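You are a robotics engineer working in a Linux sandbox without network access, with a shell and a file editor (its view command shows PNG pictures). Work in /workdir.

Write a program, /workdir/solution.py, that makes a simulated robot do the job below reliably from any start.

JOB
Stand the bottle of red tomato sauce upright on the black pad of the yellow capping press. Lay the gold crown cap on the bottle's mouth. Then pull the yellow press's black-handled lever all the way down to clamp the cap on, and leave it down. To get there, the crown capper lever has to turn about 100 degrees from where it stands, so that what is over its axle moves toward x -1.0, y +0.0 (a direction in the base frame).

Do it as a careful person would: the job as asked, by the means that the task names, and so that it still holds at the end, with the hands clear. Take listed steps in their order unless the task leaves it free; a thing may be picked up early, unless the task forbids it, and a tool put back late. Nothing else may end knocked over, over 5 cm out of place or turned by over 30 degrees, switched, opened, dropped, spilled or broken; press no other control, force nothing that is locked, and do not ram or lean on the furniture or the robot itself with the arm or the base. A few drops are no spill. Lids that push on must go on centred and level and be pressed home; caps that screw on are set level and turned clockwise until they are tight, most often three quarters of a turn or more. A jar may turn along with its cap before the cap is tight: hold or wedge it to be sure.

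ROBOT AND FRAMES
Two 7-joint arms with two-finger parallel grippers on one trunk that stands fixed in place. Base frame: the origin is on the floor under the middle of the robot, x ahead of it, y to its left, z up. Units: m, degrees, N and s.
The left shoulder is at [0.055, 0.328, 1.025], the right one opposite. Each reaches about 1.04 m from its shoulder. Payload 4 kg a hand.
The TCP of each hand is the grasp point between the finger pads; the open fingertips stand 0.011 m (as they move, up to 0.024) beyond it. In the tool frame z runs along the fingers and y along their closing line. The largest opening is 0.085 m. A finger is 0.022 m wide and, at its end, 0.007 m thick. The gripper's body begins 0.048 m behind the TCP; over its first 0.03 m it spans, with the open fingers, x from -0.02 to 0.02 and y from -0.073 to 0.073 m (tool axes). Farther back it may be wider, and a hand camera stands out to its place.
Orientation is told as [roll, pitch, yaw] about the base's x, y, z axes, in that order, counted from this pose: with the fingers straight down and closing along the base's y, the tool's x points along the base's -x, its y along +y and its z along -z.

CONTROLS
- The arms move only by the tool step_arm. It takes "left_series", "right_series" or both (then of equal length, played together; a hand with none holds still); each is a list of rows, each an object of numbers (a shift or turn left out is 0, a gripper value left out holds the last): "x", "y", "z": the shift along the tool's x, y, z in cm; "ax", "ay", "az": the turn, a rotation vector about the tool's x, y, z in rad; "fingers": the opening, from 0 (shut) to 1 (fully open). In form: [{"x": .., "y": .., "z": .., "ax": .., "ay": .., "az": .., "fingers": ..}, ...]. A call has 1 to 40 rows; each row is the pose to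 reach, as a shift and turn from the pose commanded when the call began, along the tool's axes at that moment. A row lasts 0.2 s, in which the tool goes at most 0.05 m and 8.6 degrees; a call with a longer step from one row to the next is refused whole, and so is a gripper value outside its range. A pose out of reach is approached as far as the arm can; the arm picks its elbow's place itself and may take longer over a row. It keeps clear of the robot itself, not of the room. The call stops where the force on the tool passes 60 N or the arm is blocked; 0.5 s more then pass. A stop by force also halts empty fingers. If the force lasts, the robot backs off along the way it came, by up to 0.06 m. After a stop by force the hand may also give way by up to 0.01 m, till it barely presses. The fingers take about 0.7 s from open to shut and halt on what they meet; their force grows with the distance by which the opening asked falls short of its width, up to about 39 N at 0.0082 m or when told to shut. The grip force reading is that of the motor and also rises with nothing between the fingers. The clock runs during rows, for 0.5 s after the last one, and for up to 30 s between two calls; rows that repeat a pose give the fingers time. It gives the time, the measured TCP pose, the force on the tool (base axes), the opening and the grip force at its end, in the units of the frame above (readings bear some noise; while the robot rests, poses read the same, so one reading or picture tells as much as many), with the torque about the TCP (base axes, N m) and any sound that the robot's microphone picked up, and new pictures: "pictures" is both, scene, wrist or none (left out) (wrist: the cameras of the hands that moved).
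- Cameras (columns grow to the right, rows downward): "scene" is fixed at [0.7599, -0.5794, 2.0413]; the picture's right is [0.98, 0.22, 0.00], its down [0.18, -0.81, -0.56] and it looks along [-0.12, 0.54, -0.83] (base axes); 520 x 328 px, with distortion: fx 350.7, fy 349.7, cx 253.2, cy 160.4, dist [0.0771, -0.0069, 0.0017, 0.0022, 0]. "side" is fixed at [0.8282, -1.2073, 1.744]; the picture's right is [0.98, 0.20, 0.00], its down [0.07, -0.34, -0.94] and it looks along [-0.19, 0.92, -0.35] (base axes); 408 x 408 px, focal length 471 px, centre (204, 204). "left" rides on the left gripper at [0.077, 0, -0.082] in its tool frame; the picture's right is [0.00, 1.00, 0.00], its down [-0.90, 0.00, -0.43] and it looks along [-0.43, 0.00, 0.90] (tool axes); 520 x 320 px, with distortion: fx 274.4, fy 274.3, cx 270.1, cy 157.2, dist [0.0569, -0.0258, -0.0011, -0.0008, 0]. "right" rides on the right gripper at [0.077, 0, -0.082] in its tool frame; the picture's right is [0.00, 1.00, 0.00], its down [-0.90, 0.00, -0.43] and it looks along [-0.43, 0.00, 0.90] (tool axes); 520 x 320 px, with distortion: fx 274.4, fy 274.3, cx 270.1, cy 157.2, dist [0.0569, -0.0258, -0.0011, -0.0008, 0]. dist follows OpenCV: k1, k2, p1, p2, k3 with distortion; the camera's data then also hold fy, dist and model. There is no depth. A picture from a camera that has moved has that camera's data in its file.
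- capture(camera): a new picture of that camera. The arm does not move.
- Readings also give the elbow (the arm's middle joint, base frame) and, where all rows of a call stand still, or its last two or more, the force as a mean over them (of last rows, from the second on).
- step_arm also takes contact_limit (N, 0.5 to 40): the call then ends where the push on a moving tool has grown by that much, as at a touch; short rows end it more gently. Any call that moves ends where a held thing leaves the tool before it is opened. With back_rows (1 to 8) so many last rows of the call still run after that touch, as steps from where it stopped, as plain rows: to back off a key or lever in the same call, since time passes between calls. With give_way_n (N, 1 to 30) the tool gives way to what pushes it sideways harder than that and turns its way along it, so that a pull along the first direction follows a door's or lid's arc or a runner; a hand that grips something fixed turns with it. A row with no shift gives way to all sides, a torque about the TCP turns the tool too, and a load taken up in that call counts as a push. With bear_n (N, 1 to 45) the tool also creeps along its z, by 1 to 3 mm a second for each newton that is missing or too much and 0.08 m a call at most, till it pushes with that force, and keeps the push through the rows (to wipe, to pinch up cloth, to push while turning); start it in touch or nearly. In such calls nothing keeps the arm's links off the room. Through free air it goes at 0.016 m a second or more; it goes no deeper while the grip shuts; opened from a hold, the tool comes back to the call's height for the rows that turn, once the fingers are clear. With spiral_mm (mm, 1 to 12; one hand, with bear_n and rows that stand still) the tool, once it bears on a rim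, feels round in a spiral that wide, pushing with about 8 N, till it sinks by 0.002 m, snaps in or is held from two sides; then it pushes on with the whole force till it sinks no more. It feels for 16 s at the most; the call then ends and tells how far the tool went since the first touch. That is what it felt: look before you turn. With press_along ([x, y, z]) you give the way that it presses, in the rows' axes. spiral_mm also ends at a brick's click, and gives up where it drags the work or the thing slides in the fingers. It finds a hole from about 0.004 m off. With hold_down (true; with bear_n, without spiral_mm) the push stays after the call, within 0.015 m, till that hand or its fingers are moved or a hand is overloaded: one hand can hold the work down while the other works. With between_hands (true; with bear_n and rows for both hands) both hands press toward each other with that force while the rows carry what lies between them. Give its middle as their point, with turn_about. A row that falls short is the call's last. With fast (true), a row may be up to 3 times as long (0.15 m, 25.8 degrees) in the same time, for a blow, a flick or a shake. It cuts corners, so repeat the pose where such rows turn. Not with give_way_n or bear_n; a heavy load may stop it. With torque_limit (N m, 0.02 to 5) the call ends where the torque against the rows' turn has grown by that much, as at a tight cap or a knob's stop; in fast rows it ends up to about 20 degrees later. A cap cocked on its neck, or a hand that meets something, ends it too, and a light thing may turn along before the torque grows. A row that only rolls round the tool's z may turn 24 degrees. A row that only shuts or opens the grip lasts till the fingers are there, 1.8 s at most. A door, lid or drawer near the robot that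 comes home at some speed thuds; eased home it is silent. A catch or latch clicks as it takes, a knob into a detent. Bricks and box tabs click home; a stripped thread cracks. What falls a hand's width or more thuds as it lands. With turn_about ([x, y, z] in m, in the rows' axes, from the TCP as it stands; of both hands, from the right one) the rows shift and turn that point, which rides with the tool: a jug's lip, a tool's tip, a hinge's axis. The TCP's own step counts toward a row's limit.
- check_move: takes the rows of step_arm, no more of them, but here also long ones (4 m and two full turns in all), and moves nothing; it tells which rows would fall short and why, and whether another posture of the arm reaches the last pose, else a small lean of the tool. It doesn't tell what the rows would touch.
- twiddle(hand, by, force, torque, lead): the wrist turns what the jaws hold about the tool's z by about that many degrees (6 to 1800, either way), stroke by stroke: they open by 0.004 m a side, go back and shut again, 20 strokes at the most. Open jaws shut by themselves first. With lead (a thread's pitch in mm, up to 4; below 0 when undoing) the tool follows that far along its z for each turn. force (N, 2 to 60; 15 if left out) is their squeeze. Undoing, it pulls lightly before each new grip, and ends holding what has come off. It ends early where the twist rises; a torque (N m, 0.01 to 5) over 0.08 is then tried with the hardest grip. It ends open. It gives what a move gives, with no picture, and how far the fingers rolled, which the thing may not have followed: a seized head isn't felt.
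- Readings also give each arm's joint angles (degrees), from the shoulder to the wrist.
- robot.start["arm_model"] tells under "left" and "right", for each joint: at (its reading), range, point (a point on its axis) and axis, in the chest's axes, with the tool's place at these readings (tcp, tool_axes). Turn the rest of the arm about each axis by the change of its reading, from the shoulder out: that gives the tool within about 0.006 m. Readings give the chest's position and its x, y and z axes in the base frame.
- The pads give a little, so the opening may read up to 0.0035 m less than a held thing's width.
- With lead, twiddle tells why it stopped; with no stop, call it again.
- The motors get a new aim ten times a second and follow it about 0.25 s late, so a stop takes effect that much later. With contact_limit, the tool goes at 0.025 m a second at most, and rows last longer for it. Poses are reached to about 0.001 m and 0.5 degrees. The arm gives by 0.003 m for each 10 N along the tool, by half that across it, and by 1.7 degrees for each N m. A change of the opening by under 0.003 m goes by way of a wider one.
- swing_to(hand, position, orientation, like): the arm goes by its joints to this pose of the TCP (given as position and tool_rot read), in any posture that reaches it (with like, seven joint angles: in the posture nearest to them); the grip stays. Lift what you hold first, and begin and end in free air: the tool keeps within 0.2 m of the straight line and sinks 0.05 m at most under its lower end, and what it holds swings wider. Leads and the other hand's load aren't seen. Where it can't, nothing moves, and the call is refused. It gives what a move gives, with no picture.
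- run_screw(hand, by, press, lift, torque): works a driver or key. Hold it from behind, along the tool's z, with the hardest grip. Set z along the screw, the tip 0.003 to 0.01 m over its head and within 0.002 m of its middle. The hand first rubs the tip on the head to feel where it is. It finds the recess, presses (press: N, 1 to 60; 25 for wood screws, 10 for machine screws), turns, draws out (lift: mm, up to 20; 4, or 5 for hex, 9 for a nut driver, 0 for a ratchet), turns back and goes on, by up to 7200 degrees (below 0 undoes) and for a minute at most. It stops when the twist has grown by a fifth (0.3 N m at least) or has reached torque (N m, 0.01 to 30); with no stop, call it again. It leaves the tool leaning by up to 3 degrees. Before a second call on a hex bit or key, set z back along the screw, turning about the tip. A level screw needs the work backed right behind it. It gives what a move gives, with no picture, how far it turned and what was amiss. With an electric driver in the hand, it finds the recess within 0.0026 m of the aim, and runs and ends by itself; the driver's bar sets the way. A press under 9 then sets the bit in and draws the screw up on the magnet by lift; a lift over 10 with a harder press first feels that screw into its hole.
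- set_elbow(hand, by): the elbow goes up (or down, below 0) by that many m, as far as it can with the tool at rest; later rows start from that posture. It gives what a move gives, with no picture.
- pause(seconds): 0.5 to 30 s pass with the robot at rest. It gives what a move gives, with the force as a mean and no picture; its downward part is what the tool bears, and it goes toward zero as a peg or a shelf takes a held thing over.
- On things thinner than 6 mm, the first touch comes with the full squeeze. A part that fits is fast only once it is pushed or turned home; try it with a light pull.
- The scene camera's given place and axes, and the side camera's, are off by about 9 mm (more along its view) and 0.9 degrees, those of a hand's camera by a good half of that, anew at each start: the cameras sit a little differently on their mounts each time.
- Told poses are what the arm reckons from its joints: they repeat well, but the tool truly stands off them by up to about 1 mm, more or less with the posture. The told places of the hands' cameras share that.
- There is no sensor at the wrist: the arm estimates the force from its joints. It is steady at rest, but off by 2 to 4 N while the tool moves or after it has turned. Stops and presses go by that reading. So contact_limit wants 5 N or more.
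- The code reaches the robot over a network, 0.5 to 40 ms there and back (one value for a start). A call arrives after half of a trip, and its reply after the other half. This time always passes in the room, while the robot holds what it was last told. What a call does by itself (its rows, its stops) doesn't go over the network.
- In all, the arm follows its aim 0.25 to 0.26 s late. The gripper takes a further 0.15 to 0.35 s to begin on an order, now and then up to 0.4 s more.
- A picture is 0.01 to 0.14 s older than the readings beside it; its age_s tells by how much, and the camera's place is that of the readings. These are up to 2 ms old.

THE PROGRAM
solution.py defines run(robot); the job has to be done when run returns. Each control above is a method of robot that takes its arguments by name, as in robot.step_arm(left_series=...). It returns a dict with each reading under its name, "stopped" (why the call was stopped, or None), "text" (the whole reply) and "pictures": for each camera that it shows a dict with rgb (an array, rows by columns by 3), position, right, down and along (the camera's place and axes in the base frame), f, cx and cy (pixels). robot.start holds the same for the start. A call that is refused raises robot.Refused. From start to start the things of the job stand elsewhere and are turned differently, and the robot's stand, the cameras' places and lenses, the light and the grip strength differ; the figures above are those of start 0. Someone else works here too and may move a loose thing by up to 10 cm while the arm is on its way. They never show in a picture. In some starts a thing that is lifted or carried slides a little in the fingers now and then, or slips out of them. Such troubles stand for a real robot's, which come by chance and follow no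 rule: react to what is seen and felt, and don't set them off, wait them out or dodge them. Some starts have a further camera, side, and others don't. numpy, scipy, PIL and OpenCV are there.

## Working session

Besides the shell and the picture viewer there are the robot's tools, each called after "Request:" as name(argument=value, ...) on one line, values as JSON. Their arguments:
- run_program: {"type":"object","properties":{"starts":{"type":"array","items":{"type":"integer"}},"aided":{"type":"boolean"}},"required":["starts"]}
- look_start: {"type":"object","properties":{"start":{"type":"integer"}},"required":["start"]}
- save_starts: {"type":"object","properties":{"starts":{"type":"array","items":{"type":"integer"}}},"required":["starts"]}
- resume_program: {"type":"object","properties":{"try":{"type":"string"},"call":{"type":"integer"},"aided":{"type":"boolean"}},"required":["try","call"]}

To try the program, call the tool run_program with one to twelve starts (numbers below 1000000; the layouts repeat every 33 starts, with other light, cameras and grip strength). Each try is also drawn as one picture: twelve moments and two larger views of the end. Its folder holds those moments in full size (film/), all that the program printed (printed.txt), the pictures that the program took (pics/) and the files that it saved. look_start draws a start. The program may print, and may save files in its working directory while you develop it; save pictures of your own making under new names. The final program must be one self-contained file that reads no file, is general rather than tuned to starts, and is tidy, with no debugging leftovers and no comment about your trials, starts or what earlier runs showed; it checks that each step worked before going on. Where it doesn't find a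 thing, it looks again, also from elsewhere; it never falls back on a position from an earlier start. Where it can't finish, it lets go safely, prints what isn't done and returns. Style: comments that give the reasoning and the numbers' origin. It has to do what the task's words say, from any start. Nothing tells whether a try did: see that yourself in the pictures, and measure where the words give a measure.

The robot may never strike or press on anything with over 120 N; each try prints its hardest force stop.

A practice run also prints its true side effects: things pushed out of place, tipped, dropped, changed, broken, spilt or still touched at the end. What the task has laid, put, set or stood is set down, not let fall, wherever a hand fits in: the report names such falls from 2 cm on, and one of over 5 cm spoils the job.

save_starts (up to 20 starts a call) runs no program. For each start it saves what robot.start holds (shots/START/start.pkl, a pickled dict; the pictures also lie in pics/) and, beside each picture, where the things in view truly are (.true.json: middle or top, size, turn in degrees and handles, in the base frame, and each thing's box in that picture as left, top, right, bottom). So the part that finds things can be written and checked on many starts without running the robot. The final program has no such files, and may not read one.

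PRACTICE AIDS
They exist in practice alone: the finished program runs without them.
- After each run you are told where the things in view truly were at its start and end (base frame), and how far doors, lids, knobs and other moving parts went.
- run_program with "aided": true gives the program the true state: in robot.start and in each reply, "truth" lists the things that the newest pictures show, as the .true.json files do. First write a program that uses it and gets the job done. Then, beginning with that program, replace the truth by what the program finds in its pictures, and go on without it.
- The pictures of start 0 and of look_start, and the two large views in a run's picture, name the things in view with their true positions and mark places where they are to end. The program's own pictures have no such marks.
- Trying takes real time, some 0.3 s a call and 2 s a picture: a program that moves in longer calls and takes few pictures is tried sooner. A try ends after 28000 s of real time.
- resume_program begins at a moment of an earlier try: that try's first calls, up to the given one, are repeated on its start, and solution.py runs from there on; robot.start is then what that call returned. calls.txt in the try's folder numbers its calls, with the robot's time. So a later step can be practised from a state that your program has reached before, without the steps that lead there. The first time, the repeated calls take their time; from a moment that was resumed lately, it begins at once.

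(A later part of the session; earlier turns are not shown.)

```bash
cd /workdir; sed -n 1,420p solution.py
```

```text
"""Cap a bottle of tomato sauce with the yellow bench press.

The press is found first.  Pictures of it from a hand give both the bench's place and the
way that hand's camera sits on its mount.  For each step the program then lists the ways in
which a hand could do it, keeps those that stay clear of the room and that an arm can follow,
and takes the best.  The bottle and the cap are measured again and again while the hand closes
in, and once more after they are let go; the lever's stop is felt.  A step that hasn't worked
is done anew from where the things are then.
"""
import warnings

import cv2
import numpy as np
from scipy import ndimage
from scipy.optimize import least_squares
from scipy.spatial.transform import Rotation

# ------------------------------------------------------------------ measures
# Lengths are in metres.  The "bench frame" has its origin on the bench top under
# the middle of the yellow press's pad, x toward the press's column and z up.
BENCH_Z = 0.86            # bench top over the floor
PAD_TOP, PAD_R = 0.010, 0.035
CORKER_Y = 0.26           # the red corker stands beside the press, on a like base plate
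COLUMN_X, COLUMN_R = 0.075, 0.016              # of both
BOTTLE_R, BOTTLE_H, NECK_R = 0.031, 0.220, 0.014
SAUCE_PROFILE = [(0.0258, 0.007), (0.0274, 0.011), (0.0274, 0.130), (0.0243, 0.141), (0.018, 0.1538)]
CAP_R, CAP_TOP_R, CAP_H = 0.0158, 0.0131, 0.006
WINE_R, WINE_PITCH = 0.037, 0.095              # a row of three wine bottles behind the corker
WINE_CORNER = np.array([(0.165, 0.245, 0.0), (0.38, 0.39, 0.0)])     # bounds for the first of them
LEVER_PIVOT = np.array([0.022, -0.044, 0.392])
LEVER_LEAN = 11.5         # degrees by which the raised lever leans toward the wall
LEVER_DOWN = 103.3        # degrees from raised to where the bell sits on a clamped cap
HANDLE_AT, HANDLE_R = 0.245, 0.015             # its thickest part: from the axle, radius
MAX_OPENING = 0.085
CAMERA_AT = np.array([0.077, 0.0, -0.0815])     # hand camera, tool frame
CAMERA_LEAN = 25.5        # degrees between its line of sight and the fingers
MOUNT_SPREAD = np.repeat([0.005, 0.008], 3)    # how far it may sit off its told place: m, rad
UP = np.array([0.0, 0.0, 1.0])
TOOL_DOWN = np.diag([-1.0, 1.0, -1.0])         # tool axes at roll = pitch = yaw = 0


class GiveUp(Exception):
    """The job can't be finished safely; the text says why."""


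# ------------------------------------------------------------------ geometry
def unit(v):
    return v / np.linalg.norm(v, axis=-1, keepdims=True)


def turn(rotvec):
    return Rotation.from_rotvec(rotvec).as_matrix()


def turn_z(degrees):
    return turn([0.0, 0.0, np.radians(degrees)])


def rotvec_of(R):
    """Rotation vectors of a stack of matrices (turns well below 180 degrees)."""
    v = 0.5 * np.stack([R[..., 2, 1] - R[..., 1, 2], R[..., 0, 2] - R[..., 2, 0],
                        R[..., 1, 0] - R[..., 0, 1]], -1)
    s = np.linalg.norm(v, axis=-1, keepdims=True)
    c = 0.5 * (np.trace(R, axis1=-2, axis2=-1)[..., None] - 1.0)
    return v * np.arctan2(s, c) / np.maximum(s, 1e-12)


def heading(v):
    return np.degrees(np.arctan2(v[1], v[0]))


def level(azimuth):
    return np.array([np.cos(np.radians(azimuth)), np.sin(np.radians(azimuth)), 0.0])


def leaning(azimuth, tilt):
    """Tool axes with the fingers leaning from straight down toward `azimuth` by
    `tilt` degrees, the closing line level and the camera underneath."""
    return turn_z(azimuth) @ turn([0.0, -np.radians(tilt), 0.0]) @ TOOL_DOWN


def viewing(target, azimuth, slant, distance, roll=0.0):
    """Tool pose whose camera looks at `target` from `distance`, toward `azimuth`
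    and `slant` degrees off straight down, rolled about its line of sight."""
    sight = leaning(azimuth, slant)[:, 2]
    R = turn(np.radians(roll) * sight) @ leaning(azimuth, slant - CAMERA_LEAN)
    return target - distance * sight - R @ CAMERA_AT, R


def angle_between(R, S):
    return np.degrees(np.arccos(np.clip((np.sum(R * S) - 1.0) / 2, -1.0, 1.0)))


def steps_between(a, b, step, degrees):
    """How many steps of at most these sizes lead from pose a to pose b."""
    need = max(np.linalg.norm(b[0] - a[0]) / step, angle_between(a[1], b[1]) / degrees, 1.0)
    return int(np.ceil(need))


def between(a, b, count):
    """`count` poses on the straight way from pose a (left out) to pose b."""
    share = np.arange(1, count + 1)[:, None] / count
    spin = Rotation.from_matrix(a[1].T @ b[1]).as_rotvec()
    return list(zip(a[0] + share * (b[0] - a[0]), a[1] @ turn(share * spin)))


def through(stations, step, degrees):
    """Poses in short steps along straight ways from station to station, the first left out."""
    return [pose for a, b in zip(stations, stations[1:])
            for pose in between(a, b, steps_between(a, b, step, degrees))]


class Bench:
    """Where the bench frame lies in the robot's base frame."""

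    def __init__(self, x, y, yaw):
        self.origin = np.array([x, y, BENCH_Z])
        self.pose_xy = np.array([x, y, yaw])
        self.R = turn_z(yaw)

    def to_base(self, points):
        return np.asarray(points, float) @ self.R.T + self.origin

    def to_bench(self, points):
        return (np.asarray(points, float) - self.origin) @ self.R

    def pose(self, point, R, tool_point=(0.0, 0.0, 0.0)):
        """The TCP's pose that puts a point of the tool at `point`, with tool axes R."""
        return self.to_base(point - R @ tool_point), self.R @ R


def lever_direction(angle):
    """Along the lever, in the bench frame, when it has been pulled by `angle`."""
    a = np.radians(LEVER_LEAN - angle)
    return np.array([np.sin(a), 0.0, np.cos(a)])


# ------------------------------------------------------------------ kinematics
class Chain:
    """One arm's kinematics, from the arm model; works on stacks of postures."""

    def __init__(self, model, chest, chest_axes):
        A, chest = np.array(chest_axes, float).T, np.array(chest, float)
        self.q0 = np.radians(model["at"])
        self.low, self.high = np.radians(model["range"]).T
        self.points = np.array(model["point"]) @ A.T + chest
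        self.axes = unit(np.array(model["axis"]) @ A.T)
        self.tcp = A @ np.array(model["tcp"]) + chest
        self.tool = Rotation.from_matrix(A @ np.array(model["tool_axes"]).T).as_matrix()
        self.cross = np.array([np.cross(np.eye(3), a) for a in self.axes])

    def forward(self, q):
        """TCP, tool axes, and a point on and the direction of each joint's axis."""
        n = len(q)
        R, t = np.broadcast_to(np.eye(3), (n, 3, 3)), np.zeros((n, 3))
        points, axes = np.empty((n, 7, 3)), np.empty((n, 7, 3))
        for i, K in enumerate(self.cross):
            points[:, i] = R @ self.points[i] + t
            axes[:, i] = R @ self.axes[i]
            a = (q[:, i] - self.q0[i])[:, None, None]
            R = R @ (np.eye(3) + np.sin(a) * K + (1.0 - np.cos(a)) * (K @ K))
            t = points[:, i] - R @ self.points[i]
        return R @ self.tcp + t, R @ self.tool, points, axes

    def solve(self, q, position, R, rounds, damping=0.01, centring=0.0):
        """Least-motion steps toward the poses, which is also how the arm itself
        follows rows.  `centring` spends the spare freedom on leaving the joints'
        ends.  Gives the postures and how far each misses (m, with 0.2 m a radian)."""
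        q = q.copy()
        middle, half = (self.high + self.low) / 2, (self.high - self.low) / 2
        for k in range(rounds + 1):
            p, Rq, points, axes = self.forward(q)
            error = np.concatenate([position - p, 0.2 * rotvec_of(R @ Rq.swapaxes(1, 2))], 1)
            if k == rounds:
                return q, np.linalg.norm(error, axis=1)
            Jt = np.concatenate([np.cross(axes, p[:, None] - points), 0.2 * axes], 2)
            J = Jt.swapaxes(1, 2)
            drift = -centring * ((q - middle) / half) ** 7 * (k < rounds - 3)
            rest = error[..., None] - J @ drift[..., None]
            step = drift + (Jt @ np.linalg.solve(J @ Jt + damping ** 2 * np.eye(6), rest))[..., 0]
            step /= np.maximum(1.0, np.abs(step).max(1, keepdims=True) / 0.5)
            q = np.clip(q + step, self.low, self.high)

    def slack(self, q):
        """Degrees left to the nearest joint's end."""
        return np.degrees(np.minimum(q - self.low, self.high - q).min(-1))


def arm_balls(points):
    """Balls (centres, radii) that cover the links from the shoulder to the flange."""
    #        from, to joint, share of the way, radius
    layout = [(1, 2, 0.4, 0.06), (1, 2, 0.8, 0.06), (2, 3, 0.2, 0.055), (2, 3, 0.6, 0.06),
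              (2, 3, 1.0, 0.07), (3, 4, 0.35, 0.06), (3, 4, 0.7, 0.05), (4, 5, 0.0, 0.045),
              (4, 5, 0.5, 0.05), (4, 5, 1.0, 0.06), (5, 6, 0.3, 0.052), (5, 6, 0.55, 0.044),
              (5, 6, 0.8, 0.042)]
    a, b, share, radius = np.array(layout).T
    a, b = a.astype(int), b.astype(int)
    return points[:, a] + (points[:, b] - points[:, a]) * share[:, None], radius


def hand_balls(opening):
    """Rows (x, y, z, radius) in the tool frame that cover the hand but for its finger
    pads; the outline is measured on pictures taken by the other hand."""
    gap = opening / 2
    balls = [(0, 0, -0.064, 0.020), (0, 0, -0.092, 0.028), (0, 0, -0.122, 0.040),
             (0, 0, -0.150, 0.040), (0.082, 0, -0.100, 0.020), (0.052, 0, -0.116, 0.010)]
    for side in (-1, 1):
        balls += [(0, side * (gap + 0.010), -0.018, 0.014),
                  (0, side * (0.022 + 0.8 * gap), -0.040, 0.019),
                  (0, side * (0.038 + 0.4 * gap), -0.060, 0.019),
                  (0, side * 0.052, -0.078, 0.019), (0, side * 0.025, -0.072, 0.022),
                  (0.064, side * 0.030, -0.155, 0.021)]
        balls += [(-0.044, side * 0.010, z, 0.014) for z in (-0.094, -0.111)]
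    return np.array(balls + [(0.064, 0, -0.155, 0.021)])


def fingertip(opening):
    """How far the fingertips stand beyond the TCP: they swing forward as they shut."""
    return np.interp(opening, [0.0, 0.03, 0.045, 0.06, 0.075, 0.085],
                     [0.0243, 0.0235, 0.0218, 0.0190, 0.0148, 0.011])


def pad_balls(opening):
    """The same for the pads, 0.022 wide and 0.007 thick."""
    tip = fingertip(opening) - 0.0035
    return np.array([(x, side * (opening / 2 + 0.0035), tip - back, 0.0037)
                     for side in (-1, 1) for x in (-0.0075, 0.0075) for back in (0, 0.012)])


# ------------------------------------------------------------------ obstacles
def block(x, y, z, radius=0.0):
    """A box from spans along x, y, z, grown by `radius` in x and y only."""
    spans = np.array([np.broadcast_to(np.array(s, float), 2) for s in (x, y, z)])
    return np.r_[spans.mean(1), np.ptp(spans, axis=1) / 2, radius]


def block_distance(points, blocks):
    """Distance from each point to the nearest block (negative inside)."""
    x, y, z = (np.ascontiguousarray(points[..., i], np.float32) for i in range(3))
    nearest = np.full(x.shape, 9.0, np.float32)
    for cx, cy, cz, hx, hy, hz, radius in np.asarray(blocks, np.float32):
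        dx, dy, dz = np.abs(x - cx) - hx, np.abs(y - cy) - hy, np.abs(z - cz) - hz
        flat = (np.sqrt(np.maximum(dx, 0) ** 2 + np.maximum(dy, 0) ** 2)
                + np.minimum(np.maximum(dx, dy), 0) - radius)
        d = (np.sqrt(np.maximum(flat, 0) ** 2 + np.maximum(dz, 0) ** 2)
             + np.minimum(np.maximum(flat, dz), 0))
        np.minimum(nearest, d, out=nearest)
    return nearest


# Keep-out shapes in the bench frame, measured on pictures rectified to the bench.
BENCH_TOP = [block((-0.2, 0.39), (-0.9, 0.58), (-0.3, 0.0))]
BASE_PLATES = [block((-0.064, 0.100), (y - 0.059, y + 0.059), (0, PAD_TOP), 0.01)
               for y in (0, CORKER_Y)]
BOLTS = [block(x, y + side * 0.055, (0, 0.016), 0.008)
         for x in (-0.06, 0.095) for y in (0, CORKER_Y) for side in (-1, 1)]
FURNITURE = [
    block(COLUMN_X, 0, (0, 0.37), COLUMN_R + 0.001),                          # press: column
    block(COLUMN_X, 0, (0, 0.04), 0.025),                                     # its foot
    block((-0.015, 0.09), (-0.016, 0.016), (0.361, 0.423), 0.007),           # head
    block(0, 0, (0.314, 0.342), 0.020), block(0, 0, (0.34, 0.525), 0.011),    # bell, ram
    block((0.002, 0.042), (-0.055, 0), (0.372, 0.412)),                       # lever's hub
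    block(COLUMN_X, CORKER_Y, (0, 0.52), COLUMN_R + 0.001),                   # corker: column
    block(COLUMN_X, CORKER_Y, (0, 0.04), 0.025),                              # its foot
    block((-0.02, 0.09), (0.24, 0.28), (0.30, 0.37), 0.008),                  # funnel
    block((-0.02, 0.09), (0.21, 0.28), (0.49, 0.58), 0.008),                  # head
    block(0, 0.26, (0.42, 0.68), 0.012),                                      # ram
    block((0.02, 0.09), 0.216, (0.55, 0.86), 0.018),                          # lever
    block((0.189, 0.37), (-0.08, 0.191), (0, 0.046)),                         # tray of corks
    block(0.2, (-0.775, -0.525), (0, 0.125), 0.1),                            # scales
    block(0.2, -0.65, (0, 0.22), 0.05),                                       # their pointer
    block(-0.05, (-0.72, -0.46), (0, 0.065), 0.025),                          # their weights
    block((-0.12, 0.0), (-0.88, -0.76), (0, 0.045)),                          # soap
    block((0.385, 2), (-3, 3), (-1, 2)),                                      # wall
    block((0.15, 0.4), (-0.9, 0.6), (0.78, 1.2)),                             # shelf on it
    block((-3, 0.4), (0.68, 2), (-1, 2)),                                     # pantry shelves
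    block((-0.25, 0.4), (-2, -0.9), (-1, 0.0)),                               # barrel's stand
    block((-0.1, 0.4), (-2, -0.92), (0, 0.65)),                               # barrel
]
# The robot's plate, mast and head, in the base frame.
TRUNK = [block((-0.08, 0.2), (-0.48, 0.48), (0.6, 0.745)), block(-0.03, 0, (0.7, 1.52), 0.035),
         block((-0.11, 0.09), (-0.11, 0.11), (1.48, 1.63))]
# All the room that the bottle may take up, body and neck, till it is found.
ANY_BOTTLE = [block((-0.2, 0.39), (-0.6, 0.5), (0, 0.17)),
              block((-0.185, 0.39), (-0.6, 0.5), (0, PAD_TOP + BOTTLE_H))]


def wine_blocks(firsts):
    """The row of three wine bottles, whose first one stands at any of these places."""
    (x, y, _), (far, left, _) = np.min(firsts, 0), np.max(firsts, 0)
    return [block((x, far), (y, left + 2 * WINE_PITCH), (0, 0.33), WINE_R + 0.002)]


def grown(blocks, by):
    return [b + by * np.array([0, 0, 0, 0, 0, 1, 1]) for b in blocks]


def bottle_blocks(foot, spare=0.0):
    """The bottle, with `spare` more all round."""
    x, y, z = foot
    return [block(x, y, (z, z + 0.165), BOTTLE_R + spare),
            block(x, y, (z, z + BOTTLE_H + 0.004), NECK_R + 0.002 + spare)]


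def lever_blocks(angle, reach=0.285):
    """The lever as a string of small blocks; its handle begins 0.18 from the axle."""
    blocks = []
    for r in np.arange(0.04, reach - 0.009, 0.026):
        x, y, z = LEVER_PIVOT + r * lever_direction(angle)
        size = 0.014 if r > 0.17 else 0.010
        blocks.append(block(x, y, (z - size, z + size), size))
    return blocks


# ------------------------------------------------------------------ pictures
# Least matches that count as a find.  Each lies between what the thing itself scores in
# poor light and the best that anything else in the room does.
PRESS_SURE, BOTTLE_SURE, BOTTLE_FITS, CAP_SURE = 0.55, 0.55, 0.33, 0.45


def ramp(value, zero, one):
    return np.clip((value - zero) / (one - zero), 0.0, 1.0)


class View:
    """One picture with its camera.  `mount` corrects the camera's told place: a shift
    and a rotation vector, both in the camera's own axes."""

    def __init__(self, picture, mount=None):
        self.picture, self.rgb = picture, picture["rgb"].astype(np.float32)
        self.told_position = np.array(picture["position"], float)
        axes = np.array([picture["right"], picture["down"], picture["along"]], float).T
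        self.told_axes = Rotation.from_matrix(axes).as_matrix()
        self.focal = np.array([picture["f"], picture.get("fy", picture["f"])], float)
        self.centre = np.array([picture["cx"], picture["cy"]], float)
        self.dist = np.array(picture.get("dist", np.zeros(5)), float)
        self.place(np.zeros(6) if mount is None else mount)

        # Wood, tiles, steel and shadows have G close to (R + B) / 2 in any light.  The
        # excess of G, as a share of the brightness, is about +0.2 on yellow paint and
        # gold, -0.18 on the sauce and -0.42 on red paint.
        r, g, b = cv2.split(cv2.GaussianBlur(self.rgb, (0, 0), 0.6))
        self.bright = np.maximum(np.maximum(r, g), b)
        tint = (g - (r + b) / 2) / (self.bright + 8)
        self.tint = tint - np.median(tint[np.abs(tint) < 0.1])       # less the colour cast
        self.warmth = (r - g) / (self.bright + 8)
        self.yellow = ramp(self.tint, 0.05, 0.12) * ramp(self.warmth, 0.02, 0.1)
        self.red = ramp(self.tint, -0.2, -0.3)
        self.dark = ramp(self.bright, 85, 55) * (1 - self.red)       # pads read 25 to 60
        self.paint = self.yellow * (1 - self.dark)
        self.sauce = (ramp(self.tint, -0.05, -0.10) * (r > b)        # not the blue tiles
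                      * (1 - cv2.dilate(self.red, np.ones((3, 3)))))

    def place(self, mount):
        self.position = self.told_position + self.told_axes @ mount[:3]
        self.axes = self.told_axes @ turn(mount[3:])

    def flat(self, points):
        """Where points fall on a plane 1 m ahead of the camera."""
        c = (points - self.position) @ self.axes
        depth = np.maximum(c[..., 2:], 1e-3)
        return np.clip(c[..., :2] / depth, -1.6, 1.6)    # the lens model holds no farther out

    def project(self, points):
        flat = self.flat(points)
        x, y = flat[..., 0], flat[..., 1]
        k1, k2, p1, p2, k3 = self.dist
        r2 = x * x + y * y
        near = np.minimum(r2, 1.6)
        gain = 1 + near * (k1 + near * (k2 + near * k3))
        bent = np.stack([x * gain + 2 * p1 * x * y + p2 * (r2 + 2 * x * x),
                         y * gain + p1 * (r2 + 2 * y * y) + 2 * p2 * x * y], -1)
        return bent * self.focal + self.centre

    def shows(self, pixels, border=1):
        size = np.array(self.rgb.shape[1::-1])
        return ((pixels >= border) & (pixels <= size - 1 - border)).all(-1)

    def read(self, layer, pixels):
        """Values of a layer at fractional pixels, of any shape."""
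        spots = pixels.reshape(-1, 2).astype(np.float32)
        count = len(spots)
        spots = np.resize(spots, (count // 1024 + 1, 1024, 2))     # remap wants a picture
        values = cv2.remap(layer, spots, None, cv2.INTER_LINEAR, borderMode=cv2.BORDER_REPLICATE)
        return values.reshape(-1, *layer.shape[2:])[:count].reshape(pixels.shape[:-1] + layer.shape[2:])

    def share(self, layer, points, unseen=0.0):
        """Mean of a layer over the last axis of points; `unseen` counts outside the picture."""
        pixels = self.project(points)
        return np.where(self.shows(pixels), self.read(layer, pixels), unseen).mean(-1)


def hand_view(picture, pose, mount):
    """A hand's picture, with the camera's place reckoned from this pose of the TCP."""
    (p, R), ahead = pose, turn([0.0, -np.radians(CAMERA_LEAN), 0.0])
    return View(dict(picture, position=p + R @ CAMERA_AT, right=R[:, 1], down=-R @ ahead[:, 0],
                     along=R @ ahead[:, 2]), mount)


def lattice(xs, ys, zs):
    return np.stack(np.meshgrid(xs, ys, zs, indexing="ij"), -1).reshape(-1, 3)


def ring(radius, z, count=48, x=0.0, y=0.0):
    a = np.arange(count) * 2 * np.pi / count
    return np.stack([x + radius * np.cos(a), y + radius * np.sin(a), np.full(count, z)], 1)


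def peaks(score, apart, count):
    """Indices of the highest local maxima of a grid of scores."""
    tops = np.argwhere(score == ndimage.maximum_filter(score, apart))
    return tops[np.argsort(-score[tuple(tops.T)])[:count]]


# ------------------------------------------------------------------ the press
def press_match(view, poses):
    """How well the colours fit the press and the corker at poses (x, y, yaw); 1 at best."""
    plate = np.vstack([ring(0.045, PAD_TOP, 10), ring(0.06, PAD_TOP, 14),
                       lattice((-0.04, 0.065), (-0.058, 0.058), PAD_TOP)])
    pad = np.vstack([ring(0.012, PAD_TOP, 4), ring(0.026, PAD_TOP, 8)])
```

Request:
run_program(starts=[121,122,124,130,131,109])

```text
start 121: the program ran to its end; ended at 388 s after 251 calls; force stops 0; side effects: none; picture: runs/026_start121/film.png
truly, at the start (base frame, m): sauce bottle middle [0.632, -0.193, 0.97], turned 99.0 degrees; capper bottle stand top [0.736, 0.16, 0.87], turned -90.0 degrees; crown cap middle [0.934, 0.392, 0.863], turned 179.0 degrees; first sauce bottle mouth top [0.632, -0.193, 1.08], turned 99.0 degrees; crown capper lever middle [0.79, 0.116, 1.407], turned to 0.0 degrees (shut 0.0, open 105.0); brass weight middle [0.686, -0.3, 0.891], turned -90.0 degrees; brass weight middle [0.686, -0.37, 0.883], turned -90.0 degrees; brass weight middle [0.686, -0.425, 0.878], turned -90.0 degrees; crown capper ram middle [0.736, 0.16, 1.243], slid to 0.0 (shut 0.0, open 0.088); brass weight middle [0.686, -0.47, 0.874], turned -90.0 degrees; brass weight middle [0.686, -0.51, 0.871], turned -90.0 degrees
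truly, at the end (base frame, m): sauce bottle middle [0.737, 0.16, 0.98], turned 129.0 degrees; capper bottle stand top [0.736, 0.16, 0.87], turned -90.0 degrees; crown cap middle [1.006, 0.402, 0.863], turned -178.0 degrees; first sauce bottle mouth top [0.737, 0.16, 1.09], turned 129.0 degrees; crown capper lever middle [0.79, 0.116, 1.407], turned to 0.0 degrees (shut 0.0, open 105.0); brass weight middle [0.686, -0.3, 0.891], turned -90.0 degrees; brass weight middle [0.686, -0.37, 0.883], turned -90.0 degrees; brass weight middle [0.686, -0.425, 0.878], turned -90.0 degrees; crown capper ram middle [0.736, 0.16, 1.243], slid to 0.0 (shut 0.0, open 0.088); brass weight middle [0.686, -0.47, 0.874], turned -90.0 degrees; brass weight middle [0.686, -0.51, 0.871], turned -90.0 degrees
truly, parts that move: crown capper lever turns from 0 (shut) to 105 (open) degrees: 0 at the start, 0 to 0 on the way, 0 at the end; crown capper ram slides from 0 (shut) to 88 (open) mm: 0 at the start, 0 to 0 on the way, 0 at the end; bottle corker ram slides from 0 (shut) to 100 (open) mm: 0 at the start, 0 to 0 on the way, 0 at the end; bottling bench cork drawer slides from 0 (shut) to 234 (open) mm: 0 at the start, 0 to 0 on the way, 0 at the end; bottling bench cap drawer slides from 0 (shut) to 234 (open) mm: 0 at the start, 0 to 0 on the way, 0 at the end; bottle corker lever turns from 0 (shut) to 105 (open) degrees: 0 at the start, 0 to 0 on the way, 0 at the end; left balance pan slides from 0 (shut) to 20 (open) mm: 0 at the start, 0 to 0 on the way, 0 at the end; bottling bench label drawer slides from 0 (shut) to 234 (open) mm: 0 at the start, 0 to 0 on the way, 0 at the end
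Not done: lay the cap on its mouth; pull the lever down (no arm finds a clear way for the cap).

start 122: the program ran to its end; ended at 259 s after 157 calls; force stops 0; side effects: none; picture: runs/026_start122/film.png
truly, at the start (base frame, m): sauce bottle middle [0.957, 0.06, 0.97], turned 176.0 degrees; capper bottle stand top [0.686, 0.31, 0.87], turned -90.0 degrees; crown cap middle [0.618, 0.664, 0.863], turned 175.0 degrees; first sauce bottle mouth top [0.957, 0.06, 1.08], turned 176.0 degrees; crown capper lever middle [0.74, 0.266, 1.407], turned to 0.0 degrees (shut 0.0, open 105.0); crown capper ram middle [0.686, 0.31, 1.243], slid to 0.0 (shut 0.0, open 0.088); brass weight middle [0.586, -0.4, 0.868], turned -90.0 degrees; brass weight middle [0.636, -0.32, 0.874], turned -90.0 degrees; brass weight middle [0.636, -0.36, 0.871], turned -90.0 degrees; brass weight middle [0.636, -0.275, 0.878], turned -90.0 degrees; brass weight middle [0.636, -0.22, 0.883], turned -90.0 degrees; soap block middle [0.626, -0.51, 0.879], turned -10.0 degrees; brass weight middle [0.636, -0.15, 0.891], turned -90.0 degrees
truly, at the end (base frame, m): sauce bottle middle [0.685, 0.31, 0.98], turned -154.0 degrees; capper bottle stand top [0.686, 0.31, 0.87], turned -90.0 degrees; crown cap middle [-29.2, 38.2, -99.997], turned 144.0 degrees; first sauce bottle mouth top [0.685, 0.31, 1.09], turned -154.0 degrees; crown capper lever middle [0.549, 0.266, 1.247], turned to 103.2 degrees (shut 0.0, open 105.0); crown capper ram middle [0.686, 0.31, 1.156], slid to 0.0865 (shut 0.0, open 0.088); brass weight middle [0.586, -0.4, 0.868], turned -90.0 degrees; brass weight middle [0.636, -0.32, 0.874], turned -90.0 degrees; brass weight middle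 [0.636, -0.36, 0.871], turned -90.0 degrees; brass weight middle [0.636, -0.275, 0.878], turned -90.0 degrees; brass weight middle [0.636, -0.22, 0.883], turned -90.0 degrees; soap block middle [0.626, -0.51, 0.879], turned -10.0 degrees; brass weight middle [0.636, -0.15, 0.891], turned -90.0 degrees
truly, parts that move: crown capper lever turns from 0 (shut) to 105 (open) degrees: 0 at the start, 0 to 103.2 on the way, 103.2 at the end; crown capper ram slides from 0 (shut) to 88 (open) mm: 0 at the start, 0 to 86.5 on the way, 86.5 at the end; bottle corker ram slides from 0 (shut) to 100 (open) mm: 0 at the start, 0 to 0 on the way, 0 at the end; bottle corker lever turns from 0 (shut) to 105 (open) degrees: 0 at the start, 0 to 0 on the way, 0 at the end; bottling bench cap drawer slides from 0 (shut) to 234 (open) mm: 0 at the start, 0 to 0 on the way, 0 at the end; left balance pan slides from 0 (shut) to 20 (open) mm: 0 at the start, 0 to 0 on the way, 0 at the end; bottling bench cork drawer slides from 0 (shut) to 234 (open) mm: 0 at the start, 0 to 0 on the way, 0 at the end; bottling bench label drawer slides from 0 (shut) to 234 (open) mm: 0 at the start, 0 to 0 on the way, 0 at the end

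start 124: the program ran to its end; ended at 378 s after 225 calls; force stops 0; side effects: none; picture: runs/026_start124/film.png
truly, at the start (base frame, m): sauce bottle middle [0.716, -0.432, 0.97], turned -147.0 degrees; capper bottle stand top [0.846, -0.054, 0.87], turned -135.0 degrees; crown cap middle [0.914, 0.017, 0.863], turned 13.0 degrees; first sauce bottle mouth top [0.716, -0.432, 1.08], turned -147.0 degrees; crown capper lever middle [0.852, -0.123, 1.407], turned to 0.0 degrees (shut 0.0, open 105.0); brass weight middle [0.436, -0.393, 0.883], turned -135.0 degrees; brass weight middle [0.485, -0.344, 0.891], turned -135.0 degrees; brass weight middle [0.397, -0.432, 0.878], turned -135.0 degrees; brass weight middle [0.365, -0.464, 0.874], turned -135.0 degrees; brass weight middle [0.337, -0.492, 0.871], turned -135.0 degrees; brass weight middle [0.273, -0.485, 0.868], turned -135.0 degrees; left balance pan middle [0.616, -0.566, 0.966], slid to 0.0 (shut 0.0, open 0.02); soap block middle [0.223, -0.591, 0.879], turned -55.0 degrees; bottling bench label drawer middle [0.404, -0.46, 0.752], slid to 0.0 (shut 0.0, open 0.234); balance beam middle [0.528, -0.655, 0.934], turned to 0.0 degrees (shut 0.0, open 8.0); right balance pan middle [0.439, -0.743, 0.966], slid to 0.0 (shut 0.0, open 0.02)
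truly, at the end (base frame, m): sauce bottle middle [0.846, -0.053, 0.98], turned -116.0 degrees; capper bottle stand top [0.846, -0.054, 0.87], turned -135.0 degrees; crown cap middle [6.505, 47.871, -99.997], turned 6.0 degrees; first sauce bottle mouth top [0.846, -0.053, 1.09], turned -116.0 degrees; crown capper lever middle [0.718, 0.012, 1.247], turned to 103.2 degrees (shut 0.0, open 105.0); brass weight middle [0.436, -0.393, 0.883], turned -135.0 degrees; brass weight middle [0.485, -0.344, 0.891], turned -135.0 degrees; brass weight middle [0.397, -0.432, 0.878], turned -135.0 degrees; brass weight middle [0.365, -0.464, 0.874], turned -135.0 degrees; brass weight middle [0.337, -0.492, 0.871], turned -135.0 degrees; brass weight middle [0.273, -0.485, 0.868], turned -135.0 degrees; left balance pan middle [0.616, -0.566, 0.966], slid to 0.0 (shut 0.0, open 0.02); soap block middle [0.223, -0.591, 0.879], turned -55.0 degrees; bottling bench label drawer middle [0.404, -0.46, 0.752], slid to 0.0 (shut 0.0, open 0.234); balance beam middle [0.528, -0.655, 0.934], turned to 0.0 degrees (shut 0.0, open 8.0); right balance pan middle [0.439, -0.743, 0.966], slid to 0.0 (shut 0.0, open 0.02)
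truly, parts that move: crown capper lever turns from 0 (shut) to 105 (open) degrees: 0 at the start, 0 to 103.3 on the way, 103.2 at the end; left balance pan slides from 0 (shut) to 20 (open) mm: 0 at the start, 0 to 0 on the way, 0 at the end; bottling bench label drawer slides from 0 (shut) to 234 (open) mm: 0 at the start, 0 to 0 on the way, 0 at the end; balance beam turns from 0 (shut) to 8 (open) degrees: 0 at the start, 0 to 0 on the way, 0 at the end; right balance pan slides from 0 (shut) to 20 (open) mm: 0 at the start, 0 to 0 on the way, 0 at the end; crown capper ram slides from 0 (shut) to 88 (open) mm: 0 at the start, 0 to 86.5 on the way, 86.5 at the end; bottle corker ram slides from 0 (shut) to 100 (open) mm: 0 at the start, 0 to 0 on the way, 0 at the end; bottling bench cap drawer slides from 0 (shut) to 234 (open) mm: 0 at the start, 0 to 0 on the way, 0 at the end

start 130: the program ran to its end; ended at 349 s after 200 calls; force stops 0; side effects: none; picture: runs/026_start130/film.png
truly, at the start (base frame, m): sauce bottle middle [0.548, -0.148, 0.97], turned 28.0 degrees; capper bottle stand top [0.81, -0.089, 0.87], turned -135.0 degrees; crown cap middle [0.849, 0.0, 0.863], turned 127.0 degrees; first sauce bottle mouth top [0.548, -0.148, 1.08], turned 28.0 degrees; crown capper lever middle [0.817, -0.158, 1.407], turned to 0.0 degrees (shut 0.0, open 105.0); brass weight middle [0.45, -0.379, 0.891], turned -135.0 degrees; brass weight middle [0.4, -0.429, 0.883], turned -135.0 degrees; brass weight middle [0.361, -0.467, 0.878], turned -135.0 degrees; brass weight middle [0.33, -0.499, 0.874], turned -135.0 degrees; brass weight middle [0.301, -0.528, 0.871], turned -135.0 degrees; left balance pan middle [0.581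, -0.602, 0.966], slid to 0.0 (shut 0.0, open 0.02); bottling bench label drawer middle [0.369, -0.496, 0.752], slid to 0.0 (shut 0.0, open 0.234); balance beam middle [0.493, -0.691, 0.934], turned to 0.0 degrees (shut 0.0, open 8.0); soap block middle [0.188, -0.626, 0.879], turned -55.0 degrees
truly, at the end (base frame, m): sauce bottle middle [0.81, -0.089, 0.98], turned 28.0 degrees; capper bottle stand top [0.81, -0.089, 0.87], turned -135.0 degrees; crown cap middle [6.47, 47.836, -99.997], turned 142.0 degrees; first sauce bottle mouth top [0.81, -0.089, 1.09], turned 28.0 degrees; crown capper lever middle [0.683, -0.024, 1.247], turned to 103.2 degrees (shut 0.0, open 105.0); brass weight middle [0.45, -0.379, 0.891], turned -135.0 degrees; brass weight middle [0.4, -0.429, 0.883], turned -135.0 degrees; brass weight middle [0.361, -0.467, 0.878], turned -135.0 degrees; brass weight middle [0.33, -0.499, 0.874], turned -135.0 degrees; brass weight middle [0.301, -0.528, 0.871], turned -135.0 degrees; left balance pan middle [0.581, -0.602, 0.966], slid to 0.0 (shut 0.0, open 0.02); bottling bench label drawer middle [0.369, -0.496, 0.752], slid to 0.0 (shut 0.0, open 0.234); balance beam middle [0.493, -0.691, 0.934], turned to 0.0 degrees (shut 0.0, open 8.0); soap block middle [0.188, -0.626, 0.879], turned -55.0 degrees
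truly, parts that move: crown capper lever turns from 0 (shut) to 105 (open) degrees: 0 at the start, 0 to 103.3 on the way, 103.2 at the end; left balance pan slides from 0 (shut) to 20 (open) mm: 0 at the start, 0 to 0 on the way, 0 at the end; bottling bench label drawer slides from 0 (shut) to 234 (open) mm: 0 at the start, 0 to 0 on the way, 0 at the end; balance beam turns from 0 (shut) to 8 (open) degrees: 0 at the start, 0 to 0 on the way, 0 at the end; crown capper ram slides from 0 (shut) to 88 (open) mm: 0 at the start, 0 to 86.5 on the way, 86.5 at the end; bottle corker ram slides from 0 (shut) to 100 (open) mm: 0 at the start, 0 to 0 on the way, 0 at the end; bottling bench cap drawer slides from 0 (shut) to 234 (open) mm: 0 at the start, 0 to 0 on the way, 0 at the end; right balance pan slides from 0 (shut) to 20 (open) mm: 0 at the start, 0 to 0 on the way, 0 at the end

start 131: the program ran to its end; ended at 282 s after 171 calls; force stops 0; side effects: none; picture: runs/026_start131/film.png
truly, at the start (base frame, m): sauce bottle middle [0.959, -0.098, 0.97], turned -99.0 degrees; capper bottle stand top [0.736, 0.16, 0.87], turned -90.0 degrees; crown cap middle [0.611, 0.224, 0.863], turned 1.0 degrees; first sauce bottle mouth top [0.959, -0.098, 1.08], turned -99.0 degrees; crown capper lever middle [0.79, 0.116, 1.407], turned to 0.0 degrees (shut 0.0, open 105.0); brass weight middle [0.686, -0.3, 0.891], turned -90.0 degrees; brass weight middle [0.686, -0.37, 0.883], turned -90.0 degrees; brass weight middle [0.686, -0.425, 0.878], turned -90.0 degrees; crown capper ram middle [0.736, 0.16, 1.243], slid to 0.0 (shut 0.0, open 0.088); brass weight middle [0.686, -0.47, 0.874], turned -90.0 degrees; brass weight middle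 [0.686, -0.51, 0.871], turned -90.0 degrees
truly, at the end (base frame, m): sauce bottle middle [0.737, 0.159, 0.98], turned -90.0 degrees; capper bottle stand top [0.736, 0.16, 0.87], turned -90.0 degrees; first sauce bottle mouth top [0.737, 0.159, 1.09], turned -90.0 degrees; crown capper lever middle [0.599, 0.116, 1.247], turned to 103.2 degrees (shut 0.0, open 105.0); crown capper ram middle [0.736, 0.16, 1.156], slid to 0.0865 (shut 0.0, open 0.088); brass weight middle [0.636, -0.55, 0.868], turned -90.0 degrees
truly, parts that move: crown capper lever turns from 0 (shut) to 105 (open) degrees: 0 at the start, 0 to 103.3 on the way, 103.2 at the end; crown capper ram slides from 0 (shut) to 88 (open) mm: 0 at the start, 0 to 86.5 on the way, 86.5 at the end; bottle corker ram slides from 0 (shut) to 100 (open) mm: 0 at the start, 0 to 0 on the way, 0 at the end; bottle corker lever turns from 0 (shut) to 105 (open) degrees: 0 at the start, 0 to 0 on the way, 0 at the end; bottling bench cap drawer slides from 0 (shut) to 234 (open) mm: 0 at the start, 0 to 0 on the way, 0 at the end; left balance pan slides from 0 (shut) to 20 (open) mm: 0 at the start, 0 to 0 on the way, 0 at the end; balance beam turns from 0 (shut) to 8 (open) degrees: 0 at the start, 0 to 0 on the way, 0 at the end

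start 109: the program ran to its end; ended at 465 s after 295 calls; force stops 0; side effects: none; picture: runs/026_start109/film.png
truly, at the start (base frame, m): sauce bottle middle [0.898, -0.237, 0.97], turned -32.0 degrees; capper bottle stand top [0.736, 0.16, 0.87], turned -90.0 degrees; crown cap middle [0.642, 0.232, 0.863], turned -5.0 degrees; first sauce bottle mouth top [0.898, -0.237, 1.08], turned -32.0 degrees; crown capper lever middle [0.79, 0.116, 1.407], turned to 0.0 degrees (shut 0.0, open 105.0); brass weight middle [0.686, -0.3, 0.891], turned -90.0 degrees; brass weight middle [0.686, -0.37, 0.883], turned -90.0 degrees; brass weight middle [0.686, -0.425, 0.878], turned -90.0 degrees; crown capper ram middle [0.736, 0.16, 1.243], slid to 0.0 (shut 0.0, open 0.088); brass weight middle [0.686, -0.47, 0.874], turned -90.0 degrees; brass weight middle [0.686, -0.51, 0.871], turned -90.0 degrees
truly, at the end (base frame, m): sauce bottle middle [0.736, 0.161, 0.98], turned 44.0 degrees; capper bottle stand top [0.736, 0.16, 0.87], turned -90.0 degrees; crown cap middle [-29.15, 38.05, -99.997], turned -5.0 degrees; first sauce bottle mouth top [0.736, 0.161, 1.09], turned 44.0 degrees; crown capper lever middle [0.599, 0.116, 1.247], turned to 103.2 degrees (shut 0.0, open 105.0); brass weight middle [0.686, -0.3, 0.891], turned -90.0 degrees; brass weight middle [0.686, -0.37, 0.883], turned -90.0 degrees; crown capper ram middle [0.736, 0.16, 1.156], slid to 0.0865 (shut 0.0, open 0.088); brass weight middle [0.686, -0.425, 0.878], turned -90.0 degrees; brass weight middle [0.686, -0.47, 0.874], turned -90.0 degrees; brass weight middle [0.636, -0.55, 0.868], turned -90.0 degrees; brass weight middle [0.686, -0.51, 0.871], turned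 -90.0 degrees
truly, parts that move: crown capper lever turns from 0 (shut) to 105 (open) degrees: 0 at the start, 0 to 103.3 on the way, 103.2 at the end; crown capper ram slides from 0 (shut) to 88 (open) mm: 0 at the start, 0 to 86.5 on the way, 86.5 at the end; bottle corker ram slides from 0 (shut) to 100 (open) mm: 0 at the start, 0 to 0 on the way, 0 at the end; bottling bench cap drawer slides from 0 (shut) to 234 (open) mm: 0 at the start, 0 to 0 on the way, 0 at the end; bottle corker lever turns from 0 (shut) to 105 (open) degrees: 0 at the start, 0 to 0 on the way, 0 at the end; left balance pan slides from 0 (shut) to 20 (open) mm: 0 at the start, 0 to 0 on the way, 0 at the end; balance beam turns from 0 (shut) to 8 (open) degrees: 0 at the start, 0 to 0 on the way, 0 at the end; right balance pan slides from 0 (shut) to 20 (open) mm: 0 at the start, 0 to 0 on the way, 0 at the end
```

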